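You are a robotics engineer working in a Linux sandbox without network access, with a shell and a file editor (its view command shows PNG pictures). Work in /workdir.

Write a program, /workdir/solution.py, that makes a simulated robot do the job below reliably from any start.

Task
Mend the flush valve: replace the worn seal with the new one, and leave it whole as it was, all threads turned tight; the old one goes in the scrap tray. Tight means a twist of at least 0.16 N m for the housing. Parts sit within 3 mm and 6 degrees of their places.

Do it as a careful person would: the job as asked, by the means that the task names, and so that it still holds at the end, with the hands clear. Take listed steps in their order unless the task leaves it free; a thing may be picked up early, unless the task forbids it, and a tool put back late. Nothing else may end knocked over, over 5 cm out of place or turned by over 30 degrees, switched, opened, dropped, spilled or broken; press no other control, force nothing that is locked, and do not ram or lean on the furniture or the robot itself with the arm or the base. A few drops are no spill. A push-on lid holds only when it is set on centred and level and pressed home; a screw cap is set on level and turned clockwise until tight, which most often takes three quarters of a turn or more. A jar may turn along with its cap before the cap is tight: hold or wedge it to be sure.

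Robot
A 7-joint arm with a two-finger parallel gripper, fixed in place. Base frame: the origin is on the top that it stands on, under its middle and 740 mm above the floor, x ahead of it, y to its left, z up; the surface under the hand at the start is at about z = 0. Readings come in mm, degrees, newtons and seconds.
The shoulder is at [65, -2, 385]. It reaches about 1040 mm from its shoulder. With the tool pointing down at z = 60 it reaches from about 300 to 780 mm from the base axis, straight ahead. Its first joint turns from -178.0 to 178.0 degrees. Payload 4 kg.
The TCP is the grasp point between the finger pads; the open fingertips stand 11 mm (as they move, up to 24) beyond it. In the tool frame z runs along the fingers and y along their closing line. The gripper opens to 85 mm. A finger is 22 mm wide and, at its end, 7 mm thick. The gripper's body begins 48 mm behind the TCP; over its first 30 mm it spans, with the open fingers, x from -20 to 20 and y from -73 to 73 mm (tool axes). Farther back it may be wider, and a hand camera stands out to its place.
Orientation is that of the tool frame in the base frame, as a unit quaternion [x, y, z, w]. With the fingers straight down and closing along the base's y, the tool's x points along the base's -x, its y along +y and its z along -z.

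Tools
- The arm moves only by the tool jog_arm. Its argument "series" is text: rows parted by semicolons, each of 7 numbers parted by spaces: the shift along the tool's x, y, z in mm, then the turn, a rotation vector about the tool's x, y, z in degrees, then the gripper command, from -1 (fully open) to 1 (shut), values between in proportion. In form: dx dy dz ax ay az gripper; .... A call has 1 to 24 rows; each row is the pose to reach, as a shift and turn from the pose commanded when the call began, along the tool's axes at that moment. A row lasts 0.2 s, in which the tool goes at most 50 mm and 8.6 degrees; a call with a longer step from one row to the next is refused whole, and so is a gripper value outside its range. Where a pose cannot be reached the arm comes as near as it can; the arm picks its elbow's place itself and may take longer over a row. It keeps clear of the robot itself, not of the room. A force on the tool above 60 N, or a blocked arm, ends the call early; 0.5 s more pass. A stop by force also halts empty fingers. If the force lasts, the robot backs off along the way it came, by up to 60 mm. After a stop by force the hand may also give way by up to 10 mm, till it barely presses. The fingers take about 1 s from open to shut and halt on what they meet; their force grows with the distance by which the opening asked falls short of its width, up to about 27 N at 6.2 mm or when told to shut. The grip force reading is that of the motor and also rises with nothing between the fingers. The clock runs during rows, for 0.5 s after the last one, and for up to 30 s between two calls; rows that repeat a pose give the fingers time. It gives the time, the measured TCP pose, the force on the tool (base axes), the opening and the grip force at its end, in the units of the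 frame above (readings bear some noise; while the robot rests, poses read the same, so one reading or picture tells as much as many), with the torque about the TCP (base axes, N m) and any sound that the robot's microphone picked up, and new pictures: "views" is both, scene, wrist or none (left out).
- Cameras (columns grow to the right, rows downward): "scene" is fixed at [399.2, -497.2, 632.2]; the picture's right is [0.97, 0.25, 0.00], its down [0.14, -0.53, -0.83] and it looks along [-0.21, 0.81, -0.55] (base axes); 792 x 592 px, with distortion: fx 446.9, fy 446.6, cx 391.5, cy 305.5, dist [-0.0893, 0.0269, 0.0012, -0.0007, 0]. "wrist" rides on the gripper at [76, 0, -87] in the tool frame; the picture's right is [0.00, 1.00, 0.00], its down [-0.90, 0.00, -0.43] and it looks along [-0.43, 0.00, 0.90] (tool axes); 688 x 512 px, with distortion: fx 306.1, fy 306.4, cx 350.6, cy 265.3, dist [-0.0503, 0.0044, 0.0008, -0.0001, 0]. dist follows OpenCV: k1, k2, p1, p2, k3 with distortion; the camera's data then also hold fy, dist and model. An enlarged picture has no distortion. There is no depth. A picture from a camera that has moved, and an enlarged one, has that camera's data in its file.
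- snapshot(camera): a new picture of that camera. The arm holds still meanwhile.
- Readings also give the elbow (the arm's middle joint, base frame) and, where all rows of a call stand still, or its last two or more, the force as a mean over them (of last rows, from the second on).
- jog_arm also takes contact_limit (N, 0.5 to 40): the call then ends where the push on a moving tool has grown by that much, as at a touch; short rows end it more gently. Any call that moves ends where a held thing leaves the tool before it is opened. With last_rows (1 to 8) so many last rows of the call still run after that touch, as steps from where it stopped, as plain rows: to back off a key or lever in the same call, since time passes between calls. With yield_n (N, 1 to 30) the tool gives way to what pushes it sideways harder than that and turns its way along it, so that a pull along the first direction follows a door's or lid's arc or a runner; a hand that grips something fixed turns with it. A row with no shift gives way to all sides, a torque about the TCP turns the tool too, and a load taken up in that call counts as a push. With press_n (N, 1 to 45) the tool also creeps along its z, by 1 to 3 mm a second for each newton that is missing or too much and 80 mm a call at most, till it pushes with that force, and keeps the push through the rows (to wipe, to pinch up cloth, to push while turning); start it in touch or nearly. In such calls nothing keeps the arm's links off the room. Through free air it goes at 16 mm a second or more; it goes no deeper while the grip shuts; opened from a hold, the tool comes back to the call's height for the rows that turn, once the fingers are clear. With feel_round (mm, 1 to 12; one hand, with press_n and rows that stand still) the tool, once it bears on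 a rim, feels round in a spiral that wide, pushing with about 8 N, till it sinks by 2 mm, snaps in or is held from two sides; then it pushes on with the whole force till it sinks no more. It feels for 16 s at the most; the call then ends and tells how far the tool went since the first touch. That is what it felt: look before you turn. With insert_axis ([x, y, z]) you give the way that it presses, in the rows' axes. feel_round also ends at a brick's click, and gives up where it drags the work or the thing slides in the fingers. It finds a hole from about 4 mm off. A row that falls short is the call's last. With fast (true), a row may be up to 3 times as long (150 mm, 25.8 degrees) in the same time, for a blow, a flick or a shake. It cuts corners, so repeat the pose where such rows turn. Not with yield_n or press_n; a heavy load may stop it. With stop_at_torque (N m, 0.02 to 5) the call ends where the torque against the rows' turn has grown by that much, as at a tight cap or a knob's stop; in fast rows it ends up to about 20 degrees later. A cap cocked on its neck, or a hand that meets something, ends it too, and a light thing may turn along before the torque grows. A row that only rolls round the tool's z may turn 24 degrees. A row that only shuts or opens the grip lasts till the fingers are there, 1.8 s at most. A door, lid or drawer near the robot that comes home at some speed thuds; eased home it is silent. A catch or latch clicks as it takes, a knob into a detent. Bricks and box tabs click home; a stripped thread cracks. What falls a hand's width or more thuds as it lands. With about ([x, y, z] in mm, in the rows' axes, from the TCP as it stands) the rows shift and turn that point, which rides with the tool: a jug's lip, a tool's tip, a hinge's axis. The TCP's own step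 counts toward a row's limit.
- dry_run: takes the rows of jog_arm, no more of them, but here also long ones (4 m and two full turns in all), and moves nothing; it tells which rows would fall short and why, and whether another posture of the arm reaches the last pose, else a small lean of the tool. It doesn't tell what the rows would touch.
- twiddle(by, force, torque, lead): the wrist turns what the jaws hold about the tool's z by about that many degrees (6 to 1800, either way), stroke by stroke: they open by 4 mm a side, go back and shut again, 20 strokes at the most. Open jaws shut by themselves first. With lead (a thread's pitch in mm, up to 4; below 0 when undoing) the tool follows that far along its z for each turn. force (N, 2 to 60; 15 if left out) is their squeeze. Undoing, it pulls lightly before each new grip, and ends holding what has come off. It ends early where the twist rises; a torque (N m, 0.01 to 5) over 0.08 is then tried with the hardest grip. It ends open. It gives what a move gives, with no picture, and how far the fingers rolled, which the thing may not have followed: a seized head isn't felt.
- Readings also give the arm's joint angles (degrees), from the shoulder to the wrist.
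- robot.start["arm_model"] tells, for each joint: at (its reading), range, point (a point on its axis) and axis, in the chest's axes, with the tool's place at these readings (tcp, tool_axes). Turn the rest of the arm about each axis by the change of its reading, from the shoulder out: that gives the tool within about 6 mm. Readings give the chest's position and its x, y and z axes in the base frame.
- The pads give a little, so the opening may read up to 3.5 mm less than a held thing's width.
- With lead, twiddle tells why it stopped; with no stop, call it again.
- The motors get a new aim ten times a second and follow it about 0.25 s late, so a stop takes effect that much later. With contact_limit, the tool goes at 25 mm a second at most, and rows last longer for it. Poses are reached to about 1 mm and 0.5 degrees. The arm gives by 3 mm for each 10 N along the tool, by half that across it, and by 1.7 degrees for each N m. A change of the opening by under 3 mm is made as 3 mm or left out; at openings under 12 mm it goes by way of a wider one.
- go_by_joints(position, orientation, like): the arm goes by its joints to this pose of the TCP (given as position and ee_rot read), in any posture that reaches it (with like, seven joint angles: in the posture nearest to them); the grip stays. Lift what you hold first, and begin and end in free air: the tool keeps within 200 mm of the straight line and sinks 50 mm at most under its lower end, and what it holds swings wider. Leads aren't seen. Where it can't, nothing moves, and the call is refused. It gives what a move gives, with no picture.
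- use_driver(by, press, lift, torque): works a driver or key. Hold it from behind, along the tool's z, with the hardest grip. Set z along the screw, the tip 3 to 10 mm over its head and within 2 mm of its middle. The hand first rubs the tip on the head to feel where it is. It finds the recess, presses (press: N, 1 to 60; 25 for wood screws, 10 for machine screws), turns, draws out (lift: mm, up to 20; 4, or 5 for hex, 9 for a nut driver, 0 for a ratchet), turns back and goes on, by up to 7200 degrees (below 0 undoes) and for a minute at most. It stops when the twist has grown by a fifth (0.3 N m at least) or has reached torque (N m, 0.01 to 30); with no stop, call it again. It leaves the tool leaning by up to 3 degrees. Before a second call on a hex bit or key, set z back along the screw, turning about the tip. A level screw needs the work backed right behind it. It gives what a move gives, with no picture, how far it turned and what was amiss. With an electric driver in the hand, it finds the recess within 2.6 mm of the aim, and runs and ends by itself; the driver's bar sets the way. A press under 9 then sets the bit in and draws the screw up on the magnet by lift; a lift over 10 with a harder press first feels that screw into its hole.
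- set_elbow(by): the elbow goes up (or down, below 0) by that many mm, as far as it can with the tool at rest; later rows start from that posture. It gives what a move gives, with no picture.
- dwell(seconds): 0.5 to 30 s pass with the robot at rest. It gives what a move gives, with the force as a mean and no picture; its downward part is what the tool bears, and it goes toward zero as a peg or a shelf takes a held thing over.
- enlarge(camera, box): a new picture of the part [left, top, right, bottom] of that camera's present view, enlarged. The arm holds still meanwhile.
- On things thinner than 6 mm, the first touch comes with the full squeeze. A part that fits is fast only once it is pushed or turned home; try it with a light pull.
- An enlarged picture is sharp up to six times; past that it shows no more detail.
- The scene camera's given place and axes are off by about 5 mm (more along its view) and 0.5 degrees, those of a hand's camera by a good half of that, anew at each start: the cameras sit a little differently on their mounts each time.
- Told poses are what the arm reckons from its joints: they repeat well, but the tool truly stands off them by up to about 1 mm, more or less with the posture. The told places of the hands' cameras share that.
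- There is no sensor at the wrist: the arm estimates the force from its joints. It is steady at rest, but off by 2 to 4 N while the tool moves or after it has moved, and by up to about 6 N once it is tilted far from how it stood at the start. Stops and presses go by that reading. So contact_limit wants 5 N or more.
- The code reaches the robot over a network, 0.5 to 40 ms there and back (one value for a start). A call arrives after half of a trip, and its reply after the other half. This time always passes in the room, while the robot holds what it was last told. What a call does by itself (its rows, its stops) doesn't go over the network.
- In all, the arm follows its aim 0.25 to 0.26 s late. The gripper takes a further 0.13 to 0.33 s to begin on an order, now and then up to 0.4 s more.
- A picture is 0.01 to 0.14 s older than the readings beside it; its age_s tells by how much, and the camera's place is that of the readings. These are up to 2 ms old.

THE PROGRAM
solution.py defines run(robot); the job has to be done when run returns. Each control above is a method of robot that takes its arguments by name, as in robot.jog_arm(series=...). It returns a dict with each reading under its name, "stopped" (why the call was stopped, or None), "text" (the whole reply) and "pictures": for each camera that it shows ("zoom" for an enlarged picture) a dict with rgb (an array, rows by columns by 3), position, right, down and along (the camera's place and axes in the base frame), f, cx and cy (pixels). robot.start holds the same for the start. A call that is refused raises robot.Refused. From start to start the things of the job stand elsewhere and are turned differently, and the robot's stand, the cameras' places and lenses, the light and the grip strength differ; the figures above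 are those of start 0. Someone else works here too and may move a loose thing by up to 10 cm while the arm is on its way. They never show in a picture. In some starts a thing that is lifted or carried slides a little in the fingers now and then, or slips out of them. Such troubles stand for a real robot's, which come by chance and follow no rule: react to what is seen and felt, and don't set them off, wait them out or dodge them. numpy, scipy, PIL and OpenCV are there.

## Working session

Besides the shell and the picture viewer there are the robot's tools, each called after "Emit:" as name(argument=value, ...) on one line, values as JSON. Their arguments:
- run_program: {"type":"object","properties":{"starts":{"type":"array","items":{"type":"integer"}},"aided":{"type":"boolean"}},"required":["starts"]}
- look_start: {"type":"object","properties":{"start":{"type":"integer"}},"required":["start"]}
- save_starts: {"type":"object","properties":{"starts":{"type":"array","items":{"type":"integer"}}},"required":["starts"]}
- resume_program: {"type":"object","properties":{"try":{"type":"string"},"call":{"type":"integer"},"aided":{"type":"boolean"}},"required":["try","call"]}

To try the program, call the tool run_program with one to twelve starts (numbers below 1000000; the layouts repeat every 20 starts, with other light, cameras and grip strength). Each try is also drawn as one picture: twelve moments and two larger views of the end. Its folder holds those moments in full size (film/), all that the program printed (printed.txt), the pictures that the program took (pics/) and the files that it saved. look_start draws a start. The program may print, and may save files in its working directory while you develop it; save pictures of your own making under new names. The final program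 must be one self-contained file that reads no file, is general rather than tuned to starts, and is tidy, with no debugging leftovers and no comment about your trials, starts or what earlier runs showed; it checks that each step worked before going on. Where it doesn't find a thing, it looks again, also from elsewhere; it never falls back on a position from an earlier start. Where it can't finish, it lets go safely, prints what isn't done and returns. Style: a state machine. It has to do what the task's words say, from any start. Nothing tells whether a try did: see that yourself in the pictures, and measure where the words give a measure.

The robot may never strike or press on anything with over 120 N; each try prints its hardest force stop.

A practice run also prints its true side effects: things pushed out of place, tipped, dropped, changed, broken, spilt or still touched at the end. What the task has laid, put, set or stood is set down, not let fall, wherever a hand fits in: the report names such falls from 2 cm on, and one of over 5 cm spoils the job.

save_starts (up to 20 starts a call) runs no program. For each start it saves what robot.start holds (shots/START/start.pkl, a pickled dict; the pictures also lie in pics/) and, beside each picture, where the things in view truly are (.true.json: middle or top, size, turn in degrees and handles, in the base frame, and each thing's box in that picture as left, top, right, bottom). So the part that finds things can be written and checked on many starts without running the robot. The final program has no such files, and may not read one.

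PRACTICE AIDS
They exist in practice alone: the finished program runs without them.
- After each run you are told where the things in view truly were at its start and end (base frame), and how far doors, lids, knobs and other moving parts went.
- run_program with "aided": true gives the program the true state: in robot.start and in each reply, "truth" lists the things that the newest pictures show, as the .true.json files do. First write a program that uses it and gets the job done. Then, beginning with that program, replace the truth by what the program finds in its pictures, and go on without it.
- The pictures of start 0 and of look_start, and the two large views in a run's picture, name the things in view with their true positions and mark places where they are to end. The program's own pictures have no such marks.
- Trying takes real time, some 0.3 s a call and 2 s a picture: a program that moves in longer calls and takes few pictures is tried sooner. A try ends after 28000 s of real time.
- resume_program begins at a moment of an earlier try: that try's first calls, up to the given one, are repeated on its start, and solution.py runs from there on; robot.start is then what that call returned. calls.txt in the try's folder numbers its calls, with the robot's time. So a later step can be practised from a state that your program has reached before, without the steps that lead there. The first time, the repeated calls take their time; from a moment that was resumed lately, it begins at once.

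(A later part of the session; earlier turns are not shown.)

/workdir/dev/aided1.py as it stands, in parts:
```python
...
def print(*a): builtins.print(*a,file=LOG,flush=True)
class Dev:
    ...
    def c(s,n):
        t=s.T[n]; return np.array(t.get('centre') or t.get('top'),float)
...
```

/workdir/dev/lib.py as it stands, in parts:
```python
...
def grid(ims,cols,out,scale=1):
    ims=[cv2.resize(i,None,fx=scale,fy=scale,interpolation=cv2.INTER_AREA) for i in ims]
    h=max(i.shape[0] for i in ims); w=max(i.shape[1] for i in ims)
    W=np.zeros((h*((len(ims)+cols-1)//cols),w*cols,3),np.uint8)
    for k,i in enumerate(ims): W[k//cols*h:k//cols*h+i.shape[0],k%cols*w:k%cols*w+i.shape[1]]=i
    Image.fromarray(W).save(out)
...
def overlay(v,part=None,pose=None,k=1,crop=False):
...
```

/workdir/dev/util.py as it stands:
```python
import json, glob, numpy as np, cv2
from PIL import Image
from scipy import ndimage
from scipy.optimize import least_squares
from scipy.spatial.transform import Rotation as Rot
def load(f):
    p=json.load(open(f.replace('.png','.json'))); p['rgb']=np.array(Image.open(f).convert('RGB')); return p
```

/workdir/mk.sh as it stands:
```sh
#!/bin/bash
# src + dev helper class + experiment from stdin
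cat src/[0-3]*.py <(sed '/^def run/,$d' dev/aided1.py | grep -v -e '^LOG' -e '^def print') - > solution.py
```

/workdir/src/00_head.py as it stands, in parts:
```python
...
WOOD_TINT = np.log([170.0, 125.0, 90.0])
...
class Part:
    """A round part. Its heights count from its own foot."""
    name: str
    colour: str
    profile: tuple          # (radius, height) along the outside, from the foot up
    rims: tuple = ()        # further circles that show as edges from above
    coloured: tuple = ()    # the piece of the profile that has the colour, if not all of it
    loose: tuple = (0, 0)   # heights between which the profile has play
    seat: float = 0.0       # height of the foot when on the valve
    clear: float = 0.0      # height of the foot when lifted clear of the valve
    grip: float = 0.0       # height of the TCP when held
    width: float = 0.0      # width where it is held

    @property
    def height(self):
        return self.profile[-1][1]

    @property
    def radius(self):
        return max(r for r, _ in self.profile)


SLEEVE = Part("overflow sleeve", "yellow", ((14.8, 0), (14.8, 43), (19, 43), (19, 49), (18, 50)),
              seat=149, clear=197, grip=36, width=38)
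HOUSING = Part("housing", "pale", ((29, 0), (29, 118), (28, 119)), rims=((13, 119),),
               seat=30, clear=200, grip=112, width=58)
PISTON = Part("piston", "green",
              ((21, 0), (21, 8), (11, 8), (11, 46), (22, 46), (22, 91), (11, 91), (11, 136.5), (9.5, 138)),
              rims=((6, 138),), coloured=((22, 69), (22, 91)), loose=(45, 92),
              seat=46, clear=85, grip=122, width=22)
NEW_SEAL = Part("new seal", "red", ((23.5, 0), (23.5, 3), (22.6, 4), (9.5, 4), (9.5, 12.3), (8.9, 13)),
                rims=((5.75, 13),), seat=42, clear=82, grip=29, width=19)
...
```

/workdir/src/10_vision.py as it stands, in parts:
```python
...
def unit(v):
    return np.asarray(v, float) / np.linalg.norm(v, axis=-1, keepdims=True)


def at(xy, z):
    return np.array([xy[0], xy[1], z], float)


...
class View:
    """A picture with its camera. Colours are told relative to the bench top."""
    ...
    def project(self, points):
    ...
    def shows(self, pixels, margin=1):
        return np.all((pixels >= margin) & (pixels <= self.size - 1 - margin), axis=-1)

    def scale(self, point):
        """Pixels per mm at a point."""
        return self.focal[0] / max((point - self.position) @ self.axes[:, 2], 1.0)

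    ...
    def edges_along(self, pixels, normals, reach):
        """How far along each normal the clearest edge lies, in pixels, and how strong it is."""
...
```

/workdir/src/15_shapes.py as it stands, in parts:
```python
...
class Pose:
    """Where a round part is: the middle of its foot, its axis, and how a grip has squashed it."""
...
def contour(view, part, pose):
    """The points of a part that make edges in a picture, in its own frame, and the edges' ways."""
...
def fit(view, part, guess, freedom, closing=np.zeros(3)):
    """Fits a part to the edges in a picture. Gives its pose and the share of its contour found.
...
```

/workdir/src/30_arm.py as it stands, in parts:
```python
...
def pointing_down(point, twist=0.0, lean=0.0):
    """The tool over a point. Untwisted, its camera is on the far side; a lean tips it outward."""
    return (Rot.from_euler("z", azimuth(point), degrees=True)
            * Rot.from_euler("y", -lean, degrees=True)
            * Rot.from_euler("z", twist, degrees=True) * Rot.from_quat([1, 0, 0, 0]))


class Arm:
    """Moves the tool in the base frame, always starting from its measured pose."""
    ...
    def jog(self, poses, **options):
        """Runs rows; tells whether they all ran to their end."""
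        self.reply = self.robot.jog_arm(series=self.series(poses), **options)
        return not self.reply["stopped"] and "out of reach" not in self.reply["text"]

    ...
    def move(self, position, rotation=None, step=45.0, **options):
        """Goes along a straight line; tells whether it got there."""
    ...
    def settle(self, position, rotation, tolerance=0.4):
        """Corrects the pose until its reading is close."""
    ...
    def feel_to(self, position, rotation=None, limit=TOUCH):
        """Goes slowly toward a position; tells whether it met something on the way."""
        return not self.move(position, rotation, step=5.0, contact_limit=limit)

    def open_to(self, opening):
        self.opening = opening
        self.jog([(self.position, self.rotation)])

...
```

View /tmp/a.png

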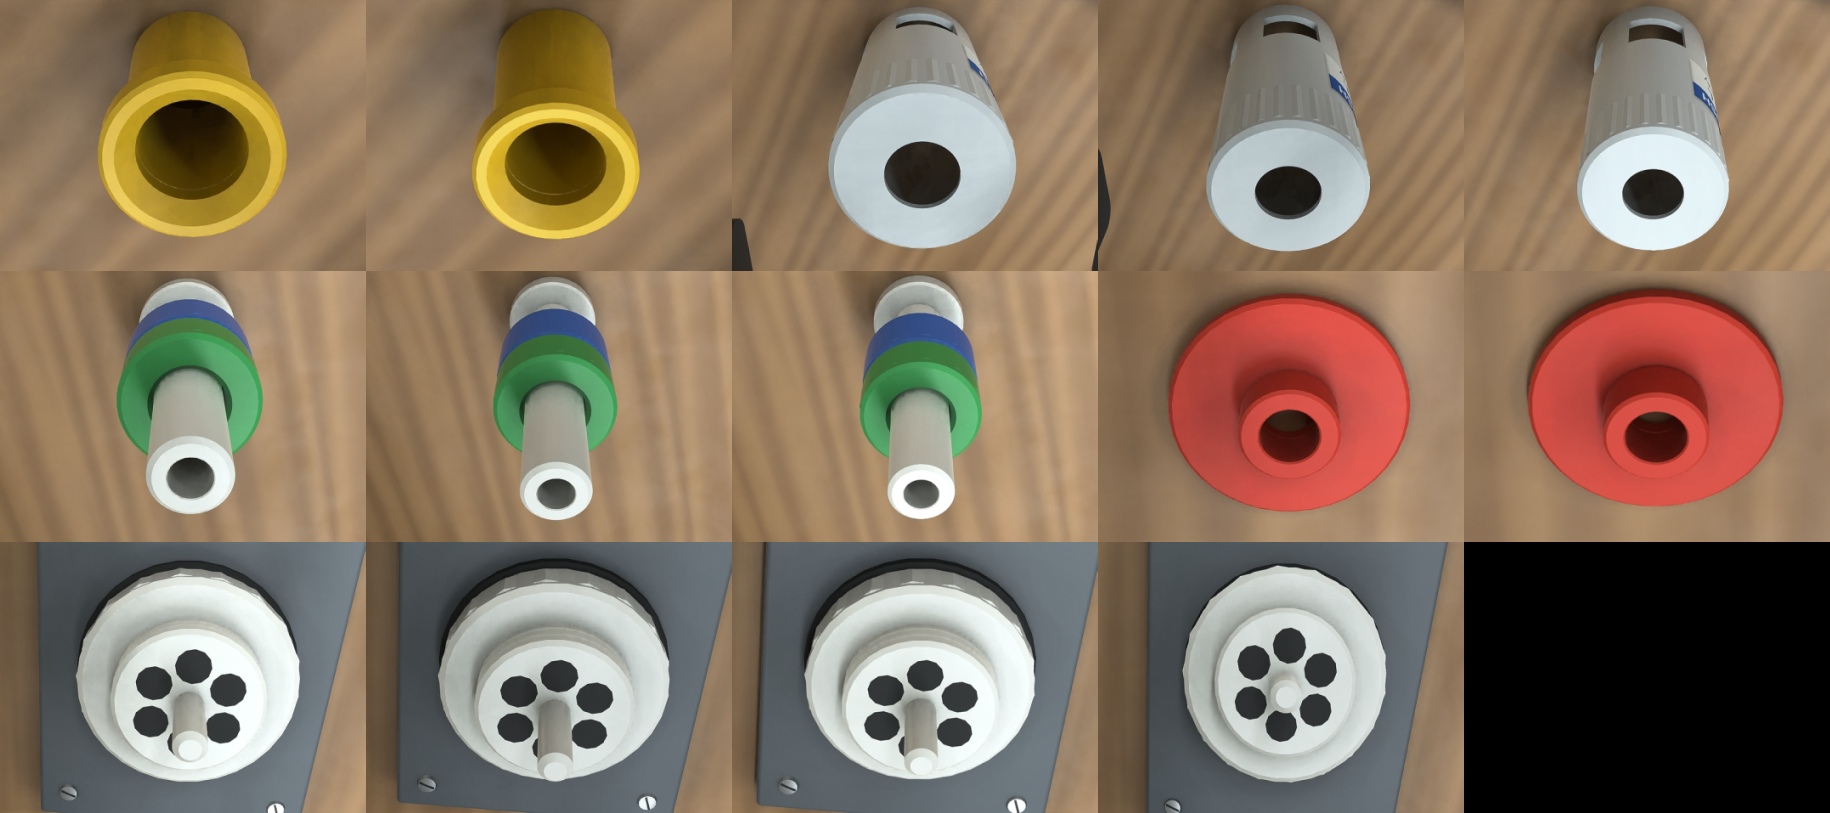

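```bash
cd /workdir && cat > dev/prof.py <<'E'
exec(open('/workdir/dev/lib.py').read())
np.set_printoptions(precision=2,suppress=True)
Z=pickle.load(open('/workdir/runs/025_start5/zooms.pkl','rb'))
def joint(part,make,x0,wins=(1.2,0.8,0.5,0.4,0.3)):
    Vs=[View(z,WOOD_TINT) for n,c,z in Z if n==part.name]; c=[c for n,c,z in Z if n==part.name][0]
    x=np.array(x0,float); mk=lambda x:replace(part,**make(*x))
    feet=[fit(v,mk(x),Pose(c.copy()),(10,3,0.001,0))[0].foot for v in Vs]
    for w in wins:
        p=mk(x); verts=np.array(p.profile+p.rims); obs=[]
        for v,f in zip(Vs,feet):
            pts,ways=contour(v,p,Pose(f)); px=v.project(f+pts); nn=unit(v.project(f+pts+.1*ways)-px)[:,::-1]*[1,-1]
            off,st=v.edges_along(px,nn,max(2,w*v.scale(f))); ok=(st>0.04)&v.shows(px,4)
            r=np.hypot(pts[:,0],pts[:,1]); side=ways[:,2]>.9
            d=np.abs(r[:,None]-verts[:,0])+np.where(side[:,None],(pts[:,2:]<verts[:,1])*99+0.001*(pts[:,2:]-verts[:,1]),np.abs(pts[:,2:]-verts[:,1]))
            obs.append((d.argmin(1)[ok],side[ok],pts[ok],r[ok],nn[ok],(px+nn*off[:,None])[ok]))
        def res(u):
            p=mk(u[:len(x)]); V=np.array(p.profile+p.rims); out=[]
            for k,(v,(i,side,pts,r,nn,e)) in enumerate(zip(Vs,obs)):
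                f=u[len(x)+3*k:][:3]; q=np.c_[pts[:,:2]*(V[i,0]/r)[:,None],np.where(side,pts[:,2],V[i,1])]
                out.append(((v.project(f+q)-e)*nn).sum(1)/v.scale(f+[0,0,p.height]))
            return np.concatenate(out+[(u[:len(x)]-x0)*0.02])
        s=least_squares(res,np.concatenate([x,*feet]),loss='cauchy',f_scale=0.1); x=s.x[:len(x)]; feet=list(s.x[len(x):].reshape(-1,3))
    print(part.name,x,'med',np.median(abs(s.fun)).round(3)); print(np.array(feet).T-c[:,None])
    return [overlay(v,mk(x),Pose(f))[:,70:-70] for v,f in list(zip(Vs,feet))[0:5:4]]
ims=[]
ims+=joint(SLEEVE,lambda a,b,c,d,e,f,g:dict(profile=((a,0),(a,b),(19,c),(19,d),(e,50)),rims=((f,50),(11.5,g))),[14.8,39,44,49,18,15.6,46])
ims+=joint(HOUSING,lambda a,b,c,d,e:dict(profile=((a,0),(a,e),(29,e),(29,b),(c,119)),rims=((d,119),(c,119))),[29,117.5,27.5,12.3,60])
ims+=joint(PISTON,lambda a,b,c,d,e:dict(profile=((21,0),(21,a),(e,a+1),(11,a+1),(11,46),(22,46),(22,91),(11,91),(11,b),(c,138)),rims=((d,138),(c,138))),[8,136.5,9.5,6,20])
ims+=joint(NEW_SEAL,lambda a,b,c,d,e,f:dict(profile=((23.5,0),(23.5,a),(b,4),(c,4),(c,d),(e,13)),rims=((f,13),(e,13),(b,4))),[3,22.6,9.5,12.3,8.9,5.75])
grid(ims,4,'/tmp/a.png',0.85)
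E
python3 dev/prof.py
```

```text
overflow sleeve [15.12 39.   43.03 48.85 18.   15.58 45.96] med 0.036
[[ 3.04  3.19 -0.62  0.59  3.21  3.05]
 [ 0.47  0.25  3.13 -2.1   0.76  1.06]
 [-0.29 -0.53 -0.21 -0.02 -0.77  0.57]]
housing [ 29.26 116.46  26.77  11.56  53.39] med 0.072
[[ 3.41  3.96  0.56 -0.03  4.34  3.28]
 [-0.53 -0.45  2.51 -2.7  -0.14 -0.14]
 [ 0.89  0.59  0.7   1.18  0.88  0.99]]
piston [ 13.47 136.63   9.53   5.67  20.  ] med 0.058
[[ 2.68  3.03  1.86 -1.49  3.66  2.77]
 [-2.26 -2.53 -0.31 -2.29 -2.69 -1.67]
 [ 0.61  0.58 -0.54  1.27  0.46  1.58]]
new seal [ 3.08 22.92  9.58 12.06  8.94  5.52] med 0.048
[[ 1.46  1.61  1.05 -1.23  0.83  2.47]
 [-1.47 -1.51  2.71 -1.68 -1.39 -1.05]
 [-0.98 -1.9  -1.49 -1.21 -3.2  -0.08]]
```

View /tmp/a.png

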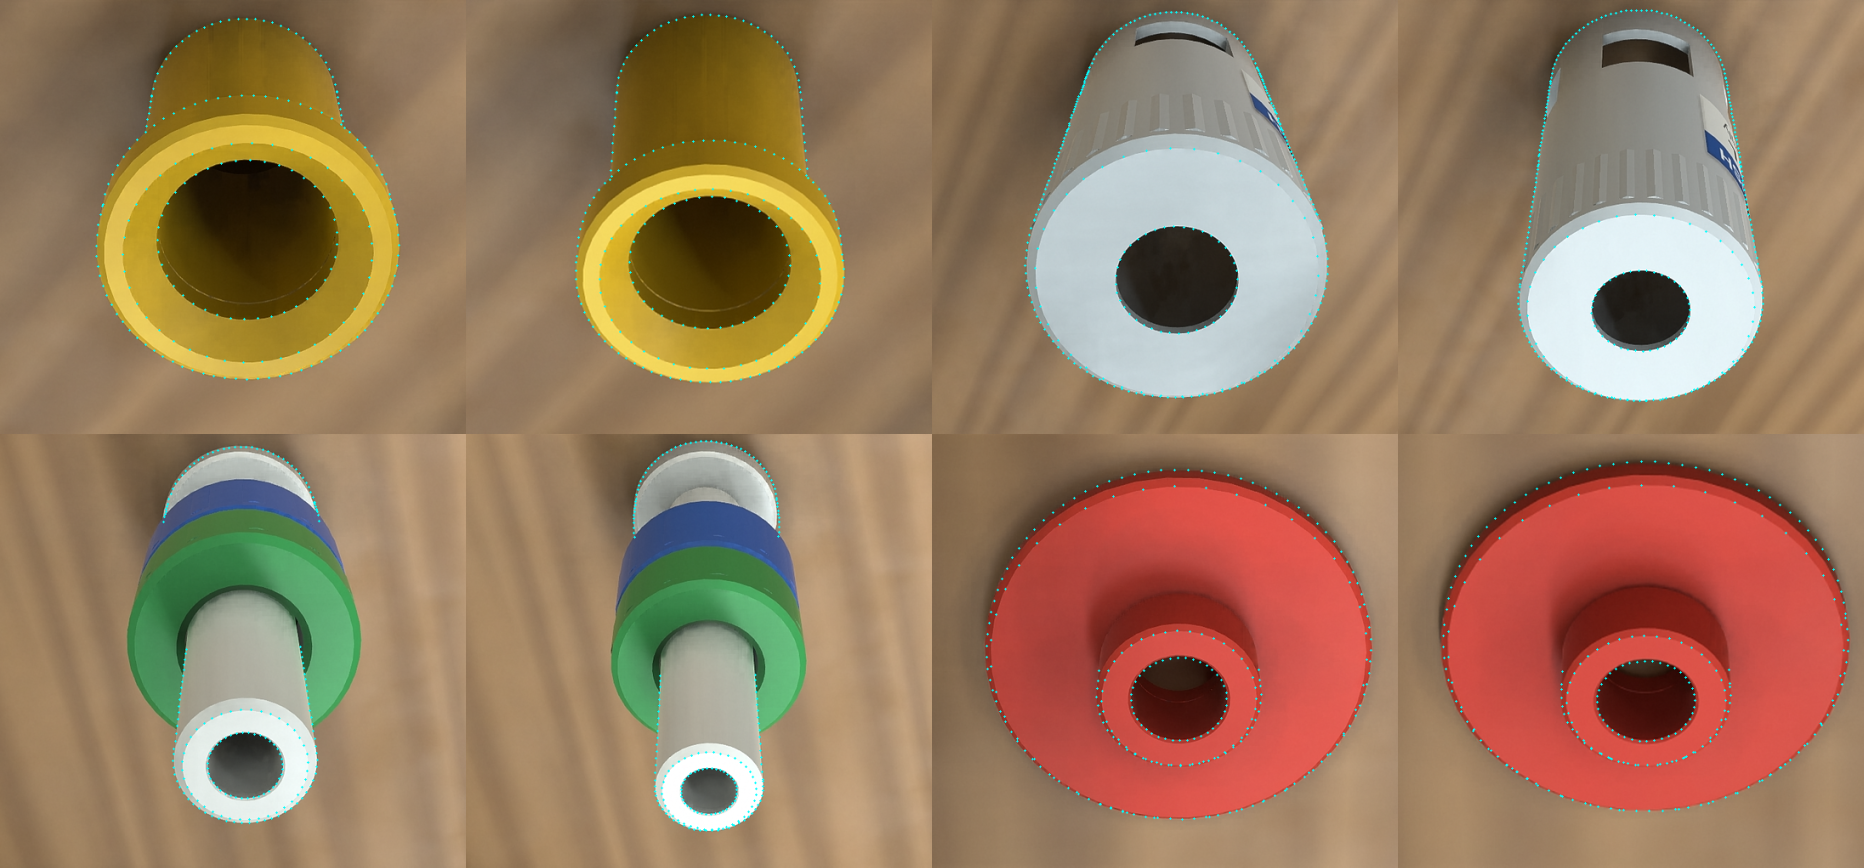

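```bash
cd /workdir && python3 - <<'E'
s=open('dev/prof.py').read()
s=s[:s.index('ims=[]')].replace("[(u[:len(x)]-x0)*0.02])","[(u[:len(x)]-x0)*0.02,(u[len(x)+2::3]-0.3)*1.0])")
s+='''
ims=joint(NEW_SEAL,lambda a,b,c,d,e,f,g,h,i:dict(profile=((g,0),(h,0.8),(h,a),(b,i),(c,i),(c,d),(e,13)),rims=((f,13),(e,13),(b,i))),[3.2,22.6,9.5,12.2,8.8,5.6,22.8,23.4,4])
for n,c,z in Z:
    if n!='base': continue
    v=View(z,WOOD_TINT); g=cv2.GaussianBlur(v.rgb.astype(np.float32).mean(2),(0,0),1)
    t=np.arange(-24,24.01,.2); X,Y=np.meshgrid(t,t); P=np.dstack([X+502,Y+54,0*X+42]); q=v.project(P).astype(np.float32)
    flat=cv2.remap(g,q[...,0],q[...,1],cv2.INTER_LINEAR); m=(flat<np.percentile(flat,[5,70]).mean()).astype(np.uint8)
    k,l,st,ce=cv2.connectedComponentsWithStats(m); a=st[1:,4]*.04; ce=ce[1:]*.2-24; ok=abs(a/np.median(a[a>40])-1)<.04
    s=least_squares(lambda u:np.linalg.norm(ce[ok]-u[:2],axis=1)-u[2],[0,0,15]); print(np.sqrt(a[a>5]/np.pi),s.x+[2,-1,0],s.fun)
grid(ims,4,'/tmp/a.png',1)
'''
exec(s)
E
```

```text
new seal [ 3.11 23.4   9.51 12.12  8.86  5.48 22.8  23.39  3.09] med 0.029
[[ 2.24  2.94  0.95 -1.32  2.86  2.58]
 [-1.44 -1.48  3.26 -2.24 -1.37 -1.04]
 [ 0.26  0.09  0.29  0.59 -0.54  0.72]]
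[2.79 5.57 5.63 5.65 3.85 5.67 5.67 2.47 2.19] [ 2.57 -1.36 13.5 ] [-0. -0.  0.  0. -0.]
[4.69 5.57 5.59 5.6  5.66 5.62 5.64 4.09 3.12] [ 5.43 -1.72 12.24] [ 1.98 -0.26 -1.07 -4.17  2.86  0.66]
[1.77 3.53 5.45 3.99 5.22 5.66 5.61 5.69 5.65 3.06] [ 0.84  2.8  13.44] [ 0.01 -0.01 -0.03  0.03]
[5.62 5.61 5.64 5.64 4.99 4.73 2.6 ] [-0.71 -2.27 13.45] [ 0.01 -0.01 -0.01  0.01]
[4.39 5.61 5.6  5.63 6.36 5.64 5.65 3.72 3.02] [ 3.49 -1.12 13.42] [-0.03  0.03 -0.01  0.03 -0.02]
[5.62 5.64 5.56 5.64 5.67 5.67] [ 2.96 -0.71 13.53] [-0.06  0.    0.1   0.03 -0.07  0.01]
```

```bash
cd /workdir && python3 - <<'E'
p='/workdir/src/00_head.py'; s=open(p).read()
i=s.index("SLEEVE = Part(")
s=s[:i]+'''SLEEVE = Part("overflow sleeve", "yellow", ((15, 0), (15, 39), (18.95, 43), (18.95, 48.9), (18, 50)),
              rims=((15.6, 50), (11.5, 46)), seat=149, grip=36, width=38)
HOUSING = Part("housing", "pale", ((29, 0), (29, 116.7), (26.8, 119)), rims=((11.6, 119), (26.8, 119)),
               seat=30, grip=112, width=58)
PISTON = Part("piston", "green",
              ((21, 0), (21, 9), (11, 9), (11, 46), (22, 46), (22, 91), (11, 91), (11, 136.6), (9.5, 138)),
              rims=((5.7, 138),), coloured=((22, 69), (22, 91)), loose=(45, 92), seat=46, grip=122, width=22)
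NEW_SEAL = Part("new seal", "red",
                ((22.7, 0), (23.4, 0.8), (23.4, 3.1), (22.6, 4), (9.5, 4), (9.5, 12.1), (8.8, 13)),
                rims=((5.5, 13),), seat=42, grip=29, width=19)
WORN_SEAL = replace(NEW_SEAL, name="worn seal", colour="dark", rims=())
TRAY = Part("scrap tray", "orange", ((56, 0), (60, 26)))

'''
s=s.replace("    clear: float = 0.0      # height of the foot when lifted clear of the valve\n","")
open(p,'w').write(s)
E
cat > /tmp/e.py <<'E'
def run(robot):
    a=Arm(robot); a.opening=30
    def T():
        return [t for t in a.reply['truth'] if t['name']=='new seal'][0]
    def s():
        t=T(); return f"p={np.round(a.position-at(V,0),1)} w={a.width} c={np.array(t['centre'],int)} t={t['tilt']}"
    print(robot.snapshot(camera='wrist').keys()); a.open_to(30); R=a.rotation
    V=np.array([400,55.]); B=np.array([520,60.])
    for dx,dy in OFFS:
        c=np.array(T()['centre']); R=pointing_down(V,-8)
        a.move(at(c,50),R); a.settle(at(c,40),R); a.feel_to(at(c,20),R); a.move(a.position+[0,0,0.6]); a.open_to(ASK)
        a.move(at(c,105),R); a.move(at(V,105),R); robot.snapshot(camera='wrist')
        p=at(V+[dx,dy],100); a.settle(p,R,0.25); s1=s()
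        a.jog([(a.position,a.rotation)]*2,press_n=8,feel_round=2.5); s2=s()
        print(s1,'|',s2,(a.reply['stopped'] or '')[:90],[l for l in a.reply['text'].split('\n')[12:] if 'stopped' not in l and 'truth' not in l])
        if T()['centre'][2]<62:
            a.open_to(30); a.move(at(V,71),R); a.open_to(0)
        else: a.open_to(0)
        a.move(a.position+[0,0,45]); a.move(at(B,110),R); a.move(at(B,50),R); a.feel_to(at(B,20),R); a.open_to(30); a.move(at(B,50),R)
        if T()['tilt']>5 or np.linalg.norm(T()['centre'][:2]-B)>15: print('lost',s()); return
E
sed -e 's/OFFS/[(0,0),(1,0),(0,1),(-1,0),(0,-1),(-1.5,0),(0,-1.5),(1.3,1.3)]/' -e 's/ASK/14.5/' /tmp/e.py | ./mk.sh
```

```text
(no output)
```

Emit:
resume_program(try="016_start3", call=139, aided=true)

```text
start 3: the program ran to its end; ended at 449 s after 197 calls; force stops 0; side effects: none; picture: runs/026_start3/film.png
truly, at the start (base frame, mm): new seal middle [733.0, 7.0, 7.0], turned 179.0 degrees; piston middle [400.0, 55.0, 115.0], turned 0.0 degrees; overflow sleeve middle [400.0, 55.0, 174.0], turned 0.0 degrees; housing middle [400.0, 55.0, 90.0], turned 0.0 degrees; worn seal middle [400.0, 55.0, 49.0], turned 0.0 degrees; scrap top [609.0, 136.0, 4.0], turned 174.0 degrees; leaflet middle [454.0, 362.0, 133.0], turned 9.0 degrees; scrap tray middle [609.0, 136.0, 13.0], turned 174.0 degrees
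truly, at the end (base frame, mm): new seal middle [520.0, 59.0, 7.0], turned 171.0 degrees; piston middle [540.0, -50.0, 69.0], turned -13.0 degrees; blue float middle [540.0, -51.0, 57.0], turned -13.0 degrees; green float middle [540.0, -51.0, 80.0], turned -13.0 degrees; overflow sleeve middle [630.0, -130.0, 25.0], turned -20.0 degrees; housing middle [400.0, -120.0, 60.0], turned 156.0 degrees; worn seal middle [609.0, 136.0, 11.0], turned 5.0 degrees; scrap top [610.0, 137.0, 4.0], turned 174.0 degrees; scrap tray middle [610.0, 137.0, 13.0], turned 174.0 degrees; leaflet middle [454.0, 362.0, 133.0], turned 9.0 degrees
dict_keys(['stopped', 'text', 'taken', 'truth', 'pictures'])
p=[ 0.2  0.1 99.4] w=15.2 c=[401  55  76] t=0 | p=[-0.7 -0.6 70.6] w=18.8 c=[400  55  49] t=0 stopped in row 2: it sank and bears again, or is held from two sides; the commanded pose i ['chest position: [-0.1, -0.1, 384.7]', 'chest axes: [[1.0, 0.0, 0.0], [0.0, 1.0, 0.0], [0.0, 0.0, 1.0]]']
p=[ 1.6  0.1 99.4] w=14.8 c=[402  55  77] t=0 | p=[ 0.2  0.4 70.4] w=18.8 c=[400  55  48] t=0 stopped in row 2: it sank and bears again, or is held from two sides; the commanded pose i ['chest position: [-0.1, -0.1, 384.7]', 'chest axes: [[1.0, 0.0, 0.0], [0.0, 1.0, 0.0], [0.0, 0.0, 1.0]]']
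p=[ 0.4  0.7 99.8] w=14.8 c=[400  56  77] t=0 | p=[-0.1  0.8 70.2] w=18.8 c=[400  55  48] t=0 stopped in row 2: it sank and bears again, or is held from two sides; the commanded pose i ['chest position: [-0.1, -0.1, 384.7]', 'chest axes: [[1.0, 0.0, 0.0], [0.0, 1.0, 0.0], [0.0, 0.0, 1.0]]']
p=[ -1.4  -0.8 100.1] w=14.4 c=[399  54  78] t=0 | p=[-0.9  0.6 70.4] w=18.8 c=[400  55  49] t=0  ['chest position: [-0.1, -0.1, 384.7]', 'chest axes: [[1.0, 0.0, 0.0001], [0.0, 1.0, 0.0], [-0.0001, 0.0, 1.0]]']
p=[-1.000e-01 -1.000e+00  1.002e+02] w=14.4 c=[399  54  78] t=0 | p=[ 0.4  0.4 70.3] w=18.8 c=[400  55  48] t=0  ['chest position: [-0.1, -0.1, 384.7]', 'chest axes: [[1.0, 0.0, 0.0001], [0.0, 1.0, 0.0], [-0.0001, 0.0, 1.0]]']
p=[-1.9  0.  99.6] w=16.0 c=[398  55  77] t=1 | p=[-0.2  0.2 70.9] w=18.8 c=[400  55  49] t=0 stopped in row 2: it sank and bears again, or is held from two sides; the commanded pose i ['chest position: [-0.1, -0.1, 384.7]', 'chest axes: [[1.0, 0.0, 0.0], [0.0, 1.0, 0.0], [0.0, 0.0, 1.0]]']
p=[-1.000e-01 -1.700e+00  1.004e+02] w=16.0 c=[400  53  78] t=0 | p=[-0.5 -0.5 70.3] w=18.8 c=[400  55  48] t=0 stopped in row 2: it sank and bears again, or is held from two sides; the commanded pose i ['chest position: [-0.1, -0.1, 384.7]', 'chest axes: [[1.0, 0.0, 0.0], [0.0, 1.0, 0.0], [0.0, 0.0, 1.0]]']
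p=[ 0.7  1.4 99.2] w=16.4 c=[401  56  77] t=0 | p=[ 0.6 -0.3 70.8] w=18.8 c=[400  54  49] t=0 stopped in row 2: it sank and bears again, or is held from two sides; the commanded pose i ['chest position: [-0.1, -0.1, 384.7]', 'chest axes: [[1.0, 0.0, 0.0], [0.0, 1.0, 0.0], [0.0, 0.0, 1.0]]']
```

```bash
cd /workdir; ls; wc -l src/*; cat src/00_head.py src/10_vision.py
```

```text
dev
mk.sh
mont.py
pics
pr.sh
runs
shots
solution.py
src
start0
   71 src/00_head.py
  104 src/10_vision.py
  188 src/15_shapes.py
   52 src/20_bench.py
   99 src/30_arm.py
  514 total
"""Replaces the worn seal of a flush valve.

The overflow sleeve, the housing and the piston with its floats come off in turn and are stood on
the bench. The worn seal goes into the scrap tray, the new one onto the pin, and the valve is built
up again. Lengths are in mm and angles in degrees, in the robot's base frame.
"""
from dataclasses import dataclass, field, replace

import cv2
import numpy as np
from scipy import ndimage
from scipy.optimize import least_squares
from scipy.spatial.transform import Rotation as Rot

UP = np.array([0.0, 0.0, 1.0])
WORK_RANGE = (220.0, 1050.0)
LEAST_OVERLAP = 0.42
CLEAR_EDGE = 0.07
FULL_OPENING = 85.0
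TOUCH = 6.0
DARK_OFFSET = 6.0
WOOD_TINT = np.log([170.0, 125.0, 90.0])

# Tests on brightness and on the log ratios u (red to green) and v (blue to green).
COLOURS = {
    "wood": lambda light, u, v: np.minimum.reduce(
        [0.15 - np.hypot(u, v), 0.2 * (0.8 + light), 0.2 * (0.5 - light)]),
    "yellow": lambda light, u, v: np.minimum(-v - np.maximum(2 * u, -u - 0.2) - 0.25, 2.0 + light),
    "red": lambda light, u, v: np.minimum(u + np.minimum(v, 0.2) - 0.3, u - 0.2),
    "orange": lambda light, u, v: np.minimum(np.minimum(u - 0.07, 0.02 - v), u - v - 0.26),
    "green": lambda light, u, v: -u - 0.55 - 0.5 * np.maximum(v - 0.45, 0),
    "pale": lambda light, u, v: np.minimum(v - u - 0.27, 0.5 * (light + 0.9)),
    "dark": lambda light, u, v: -light - 0.75,
}


@dataclass(frozen=True)
class Part:
    """A round part. Its heights count from its own foot."""
    name: str
    colour: str
    profile: tuple          # (radius, height) along the outside, from the foot up
    rims: tuple = ()        # further circles that show as edges from above
    coloured: tuple = ()    # the piece of the profile that has the colour, if not all of it
    loose: tuple = (0, 0)   # heights between which the profile has play
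    seat: float = 0.0       # height of the foot when on the valve
    grip: float = 0.0       # height of the TCP when held
    width: float = 0.0      # width where it is held

    @property
    def height(self):
        return self.profile[-1][1]

    @property
    def radius(self):
        return max(r for r, _ in self.profile)


SLEEVE = Part("overflow sleeve", "yellow", ((15, 0), (15, 39), (18.95, 43), (18.95, 48.9), (18, 50)),
              rims=((15.6, 50), (11.5, 46)), seat=149, grip=36, width=38)
HOUSING = Part("housing", "pale", ((29, 0), (29, 116.7), (26.8, 119)), rims=((11.6, 119), (26.8, 119)),
               seat=30, grip=112, width=58)
PISTON = Part("piston", "green",
              ((21, 0), (21, 9), (11, 9), (11, 46), (22, 46), (22, 91), (11, 91), (11, 136.6), (9.5, 138)),
              rims=((5.7, 138),), coloured=((22, 69), (22, 91)), loose=(45, 92), seat=46, grip=122, width=22)
NEW_SEAL = Part("new seal", "red",
                ((22.7, 0), (23.4, 0.8), (23.4, 3.1), (22.6, 4), (9.5, 4), (9.5, 12.1), (8.8, 13)),
                rims=((5.5, 13),), seat=42, grip=29, width=19)
WORN_SEAL = replace(NEW_SEAL, name="worn seal", colour="dark", rims=())
TRAY = Part("scrap tray", "orange", ((56, 0), (60, 26)))

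# ---------------------------------------------------------------- pictures

def unit(v):
    return np.asarray(v, float) / np.linalg.norm(v, axis=-1, keepdims=True)


def at(xy, z):
    return np.array([xy[0], xy[1], z], float)


def wood_tint(rgb):
    """Log colour of the bench top: the commonest warm tint in a picture."""
    logs = np.log(cv2.blur(rgb, (5, 5))[::3, ::3].reshape(-1, 3) + DARK_OFFSET)
    u, v = logs[:, 0] - logs[:, 1], logs[:, 2] - logs[:, 1]
    warm = (u - v > 0.38) & (u > 0.12) & (v < -0.15) & (u - v < 1.0)
    return np.median(logs[warm], axis=0) if warm.sum() > 300 else WOOD_TINT


class View:
    """A picture with its camera. Colours are told relative to the bench top."""

    def __init__(self, picture, tint, mount=np.zeros(6)):
        self.rgb = picture["rgb"]
        self.tint = tint
        self.told_position = np.array(picture["position"], float)
        told = np.column_stack([picture["right"], picture["down"], picture["along"]])
        self.told_axes = Rot.from_matrix(told).as_matrix()
        self.focal = np.array([picture["f"], picture.get("fy", picture["f"])], float)
        self.centre = np.array([picture["cx"], picture["cy"]], float)
        self.dist = np.array(picture.get("dist", np.zeros(5)), float)
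        self.size = np.array(self.rgb.shape[1::-1])
        self.hidden = np.zeros(self.rgb.shape[:2], bool)
        self.signals = {}
        self.remount(mount)

    def remount(self, mount):
        """Corrects the camera by a shift (mm) and a turn (degrees) in its own axes."""
        self.position = self.told_position + self.told_axes @ mount[:3]
        self.axes = self.told_axes @ Rot.from_rotvec(mount[3:], degrees=True).as_matrix()

    def project(self, points):
        local = (points - self.position) @ self.axes
        x, y = np.moveaxis((local[..., :2] / np.maximum(local[..., 2:], 1e-3)).clip(-2.0, 2.0), -1, 0)
        k1, k2, p1, p2, k3 = self.dist
        r2 = x * x + y * y
        radial = 1 + r2 * (k1 + r2 * (k2 + r2 * k3))
        bent = np.stack([x * radial + 2 * p1 * x * y + p2 * (r2 + 2 * x * x),
                         y * radial + p1 * (r2 + 2 * y * y) + 2 * p2 * x * y], axis=-1)
        return bent * self.focal + self.centre

    def on_level(self, pixels, z):
        """Where the rays through these pixels meet the height z."""
        plain = (np.atleast_2d(pixels) - self.centre) / self.focal
        flat = cv2.undistortPoints(plain[:, None], np.eye(3), self.dist)[:, 0]
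        rays = np.column_stack([flat, np.ones(len(flat))]) @ self.axes.T
        reach = (z - self.position[2]) / np.minimum(rays[:, 2], -1e-3)
        return self.position + rays * reach[:, None]

    def shows(self, pixels, margin=1):
        return np.all((pixels >= margin) & (pixels <= self.size - 1 - margin), axis=-1)

    def scale(self, point):
        """Pixels per mm at a point."""
        return self.focal[0] / max((point - self.position) @ self.axes[:, 2], 1.0)

    def signal(self, name):
        """A picture that is positive where the named colour is, and negative elsewhere."""
        if "light" not in self.signals:
            smooth = cv2.GaussianBlur(self.rgb.astype(np.float32), (0, 0), 0.9)
            logs = np.log(smooth + DARK_OFFSET) - self.tint.astype(np.float32)
            self.signals.update(light=logs.mean(axis=2), u=logs[..., 0] - logs[..., 1],
                                v=logs[..., 2] - logs[..., 1])
        if name not in self.signals:
            self.signals[name] = COLOURS[name](*(self.signals[k] for k in ("light", "u", "v")))
        return self.signals[name]

    def fill(self, hulls):
        """The mask of the pixels that these convex bodies cover, each given by its corners."""
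        mask = np.zeros(self.rgb.shape[:2], np.uint8)
        for corners in hulls:
            outline = cv2.convexHull(np.round(self.project(corners) * 8).astype(np.int32))
            cv2.fillConvexPoly(mask, outline, 1, shift=3)
        return mask > 0

    def lookup(self, mask, pixels):
        column, row = np.moveaxis(np.round(pixels).astype(int).clip(0, self.size - 1), -1, 0)
        return mask[row, column]

    def edges_along(self, pixels, normals, reach):
        """How far along each normal the clearest edge lies, in pixels, and how strong it is."""
        if "logs" not in self.signals:
            self.signals["logs"] = np.log(cv2.GaussianBlur(self.rgb.astype(np.float32), (0, 0), 1.0) + 25)
        steps = np.arange(-reach - 1, reach + 1.01, 0.5)
        places = (pixels[:, None] + normals[:, None] * steps[:, None]).astype(np.float32)
        line = cv2.remap(self.signals["logs"], places[..., 0], places[..., 1], cv2.INTER_CUBIC,
                         borderMode=cv2.BORDER_REPLICATE)
        change = line[:, 4:] - line[:, :-4]
        tint = change - change.mean(axis=2, keepdims=True)
        strength = np.sqrt((change ** 2 + 4 * tint ** 2).sum(axis=2))
        steps = steps[2:-2]
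        best = np.argmax(strength * np.exp(-0.5 * (steps / reach) ** 2), axis=1).clip(1, len(steps) - 2)
        before, peak, after = (strength[np.arange(len(best)), best + k] for k in (-1, 0, 1))
        between = (0.5 * (after - before) / np.maximum(2 * peak - before - after, 1e-6)).clip(-2, 2)
        return steps[best] + 0.5 * between, peak
```

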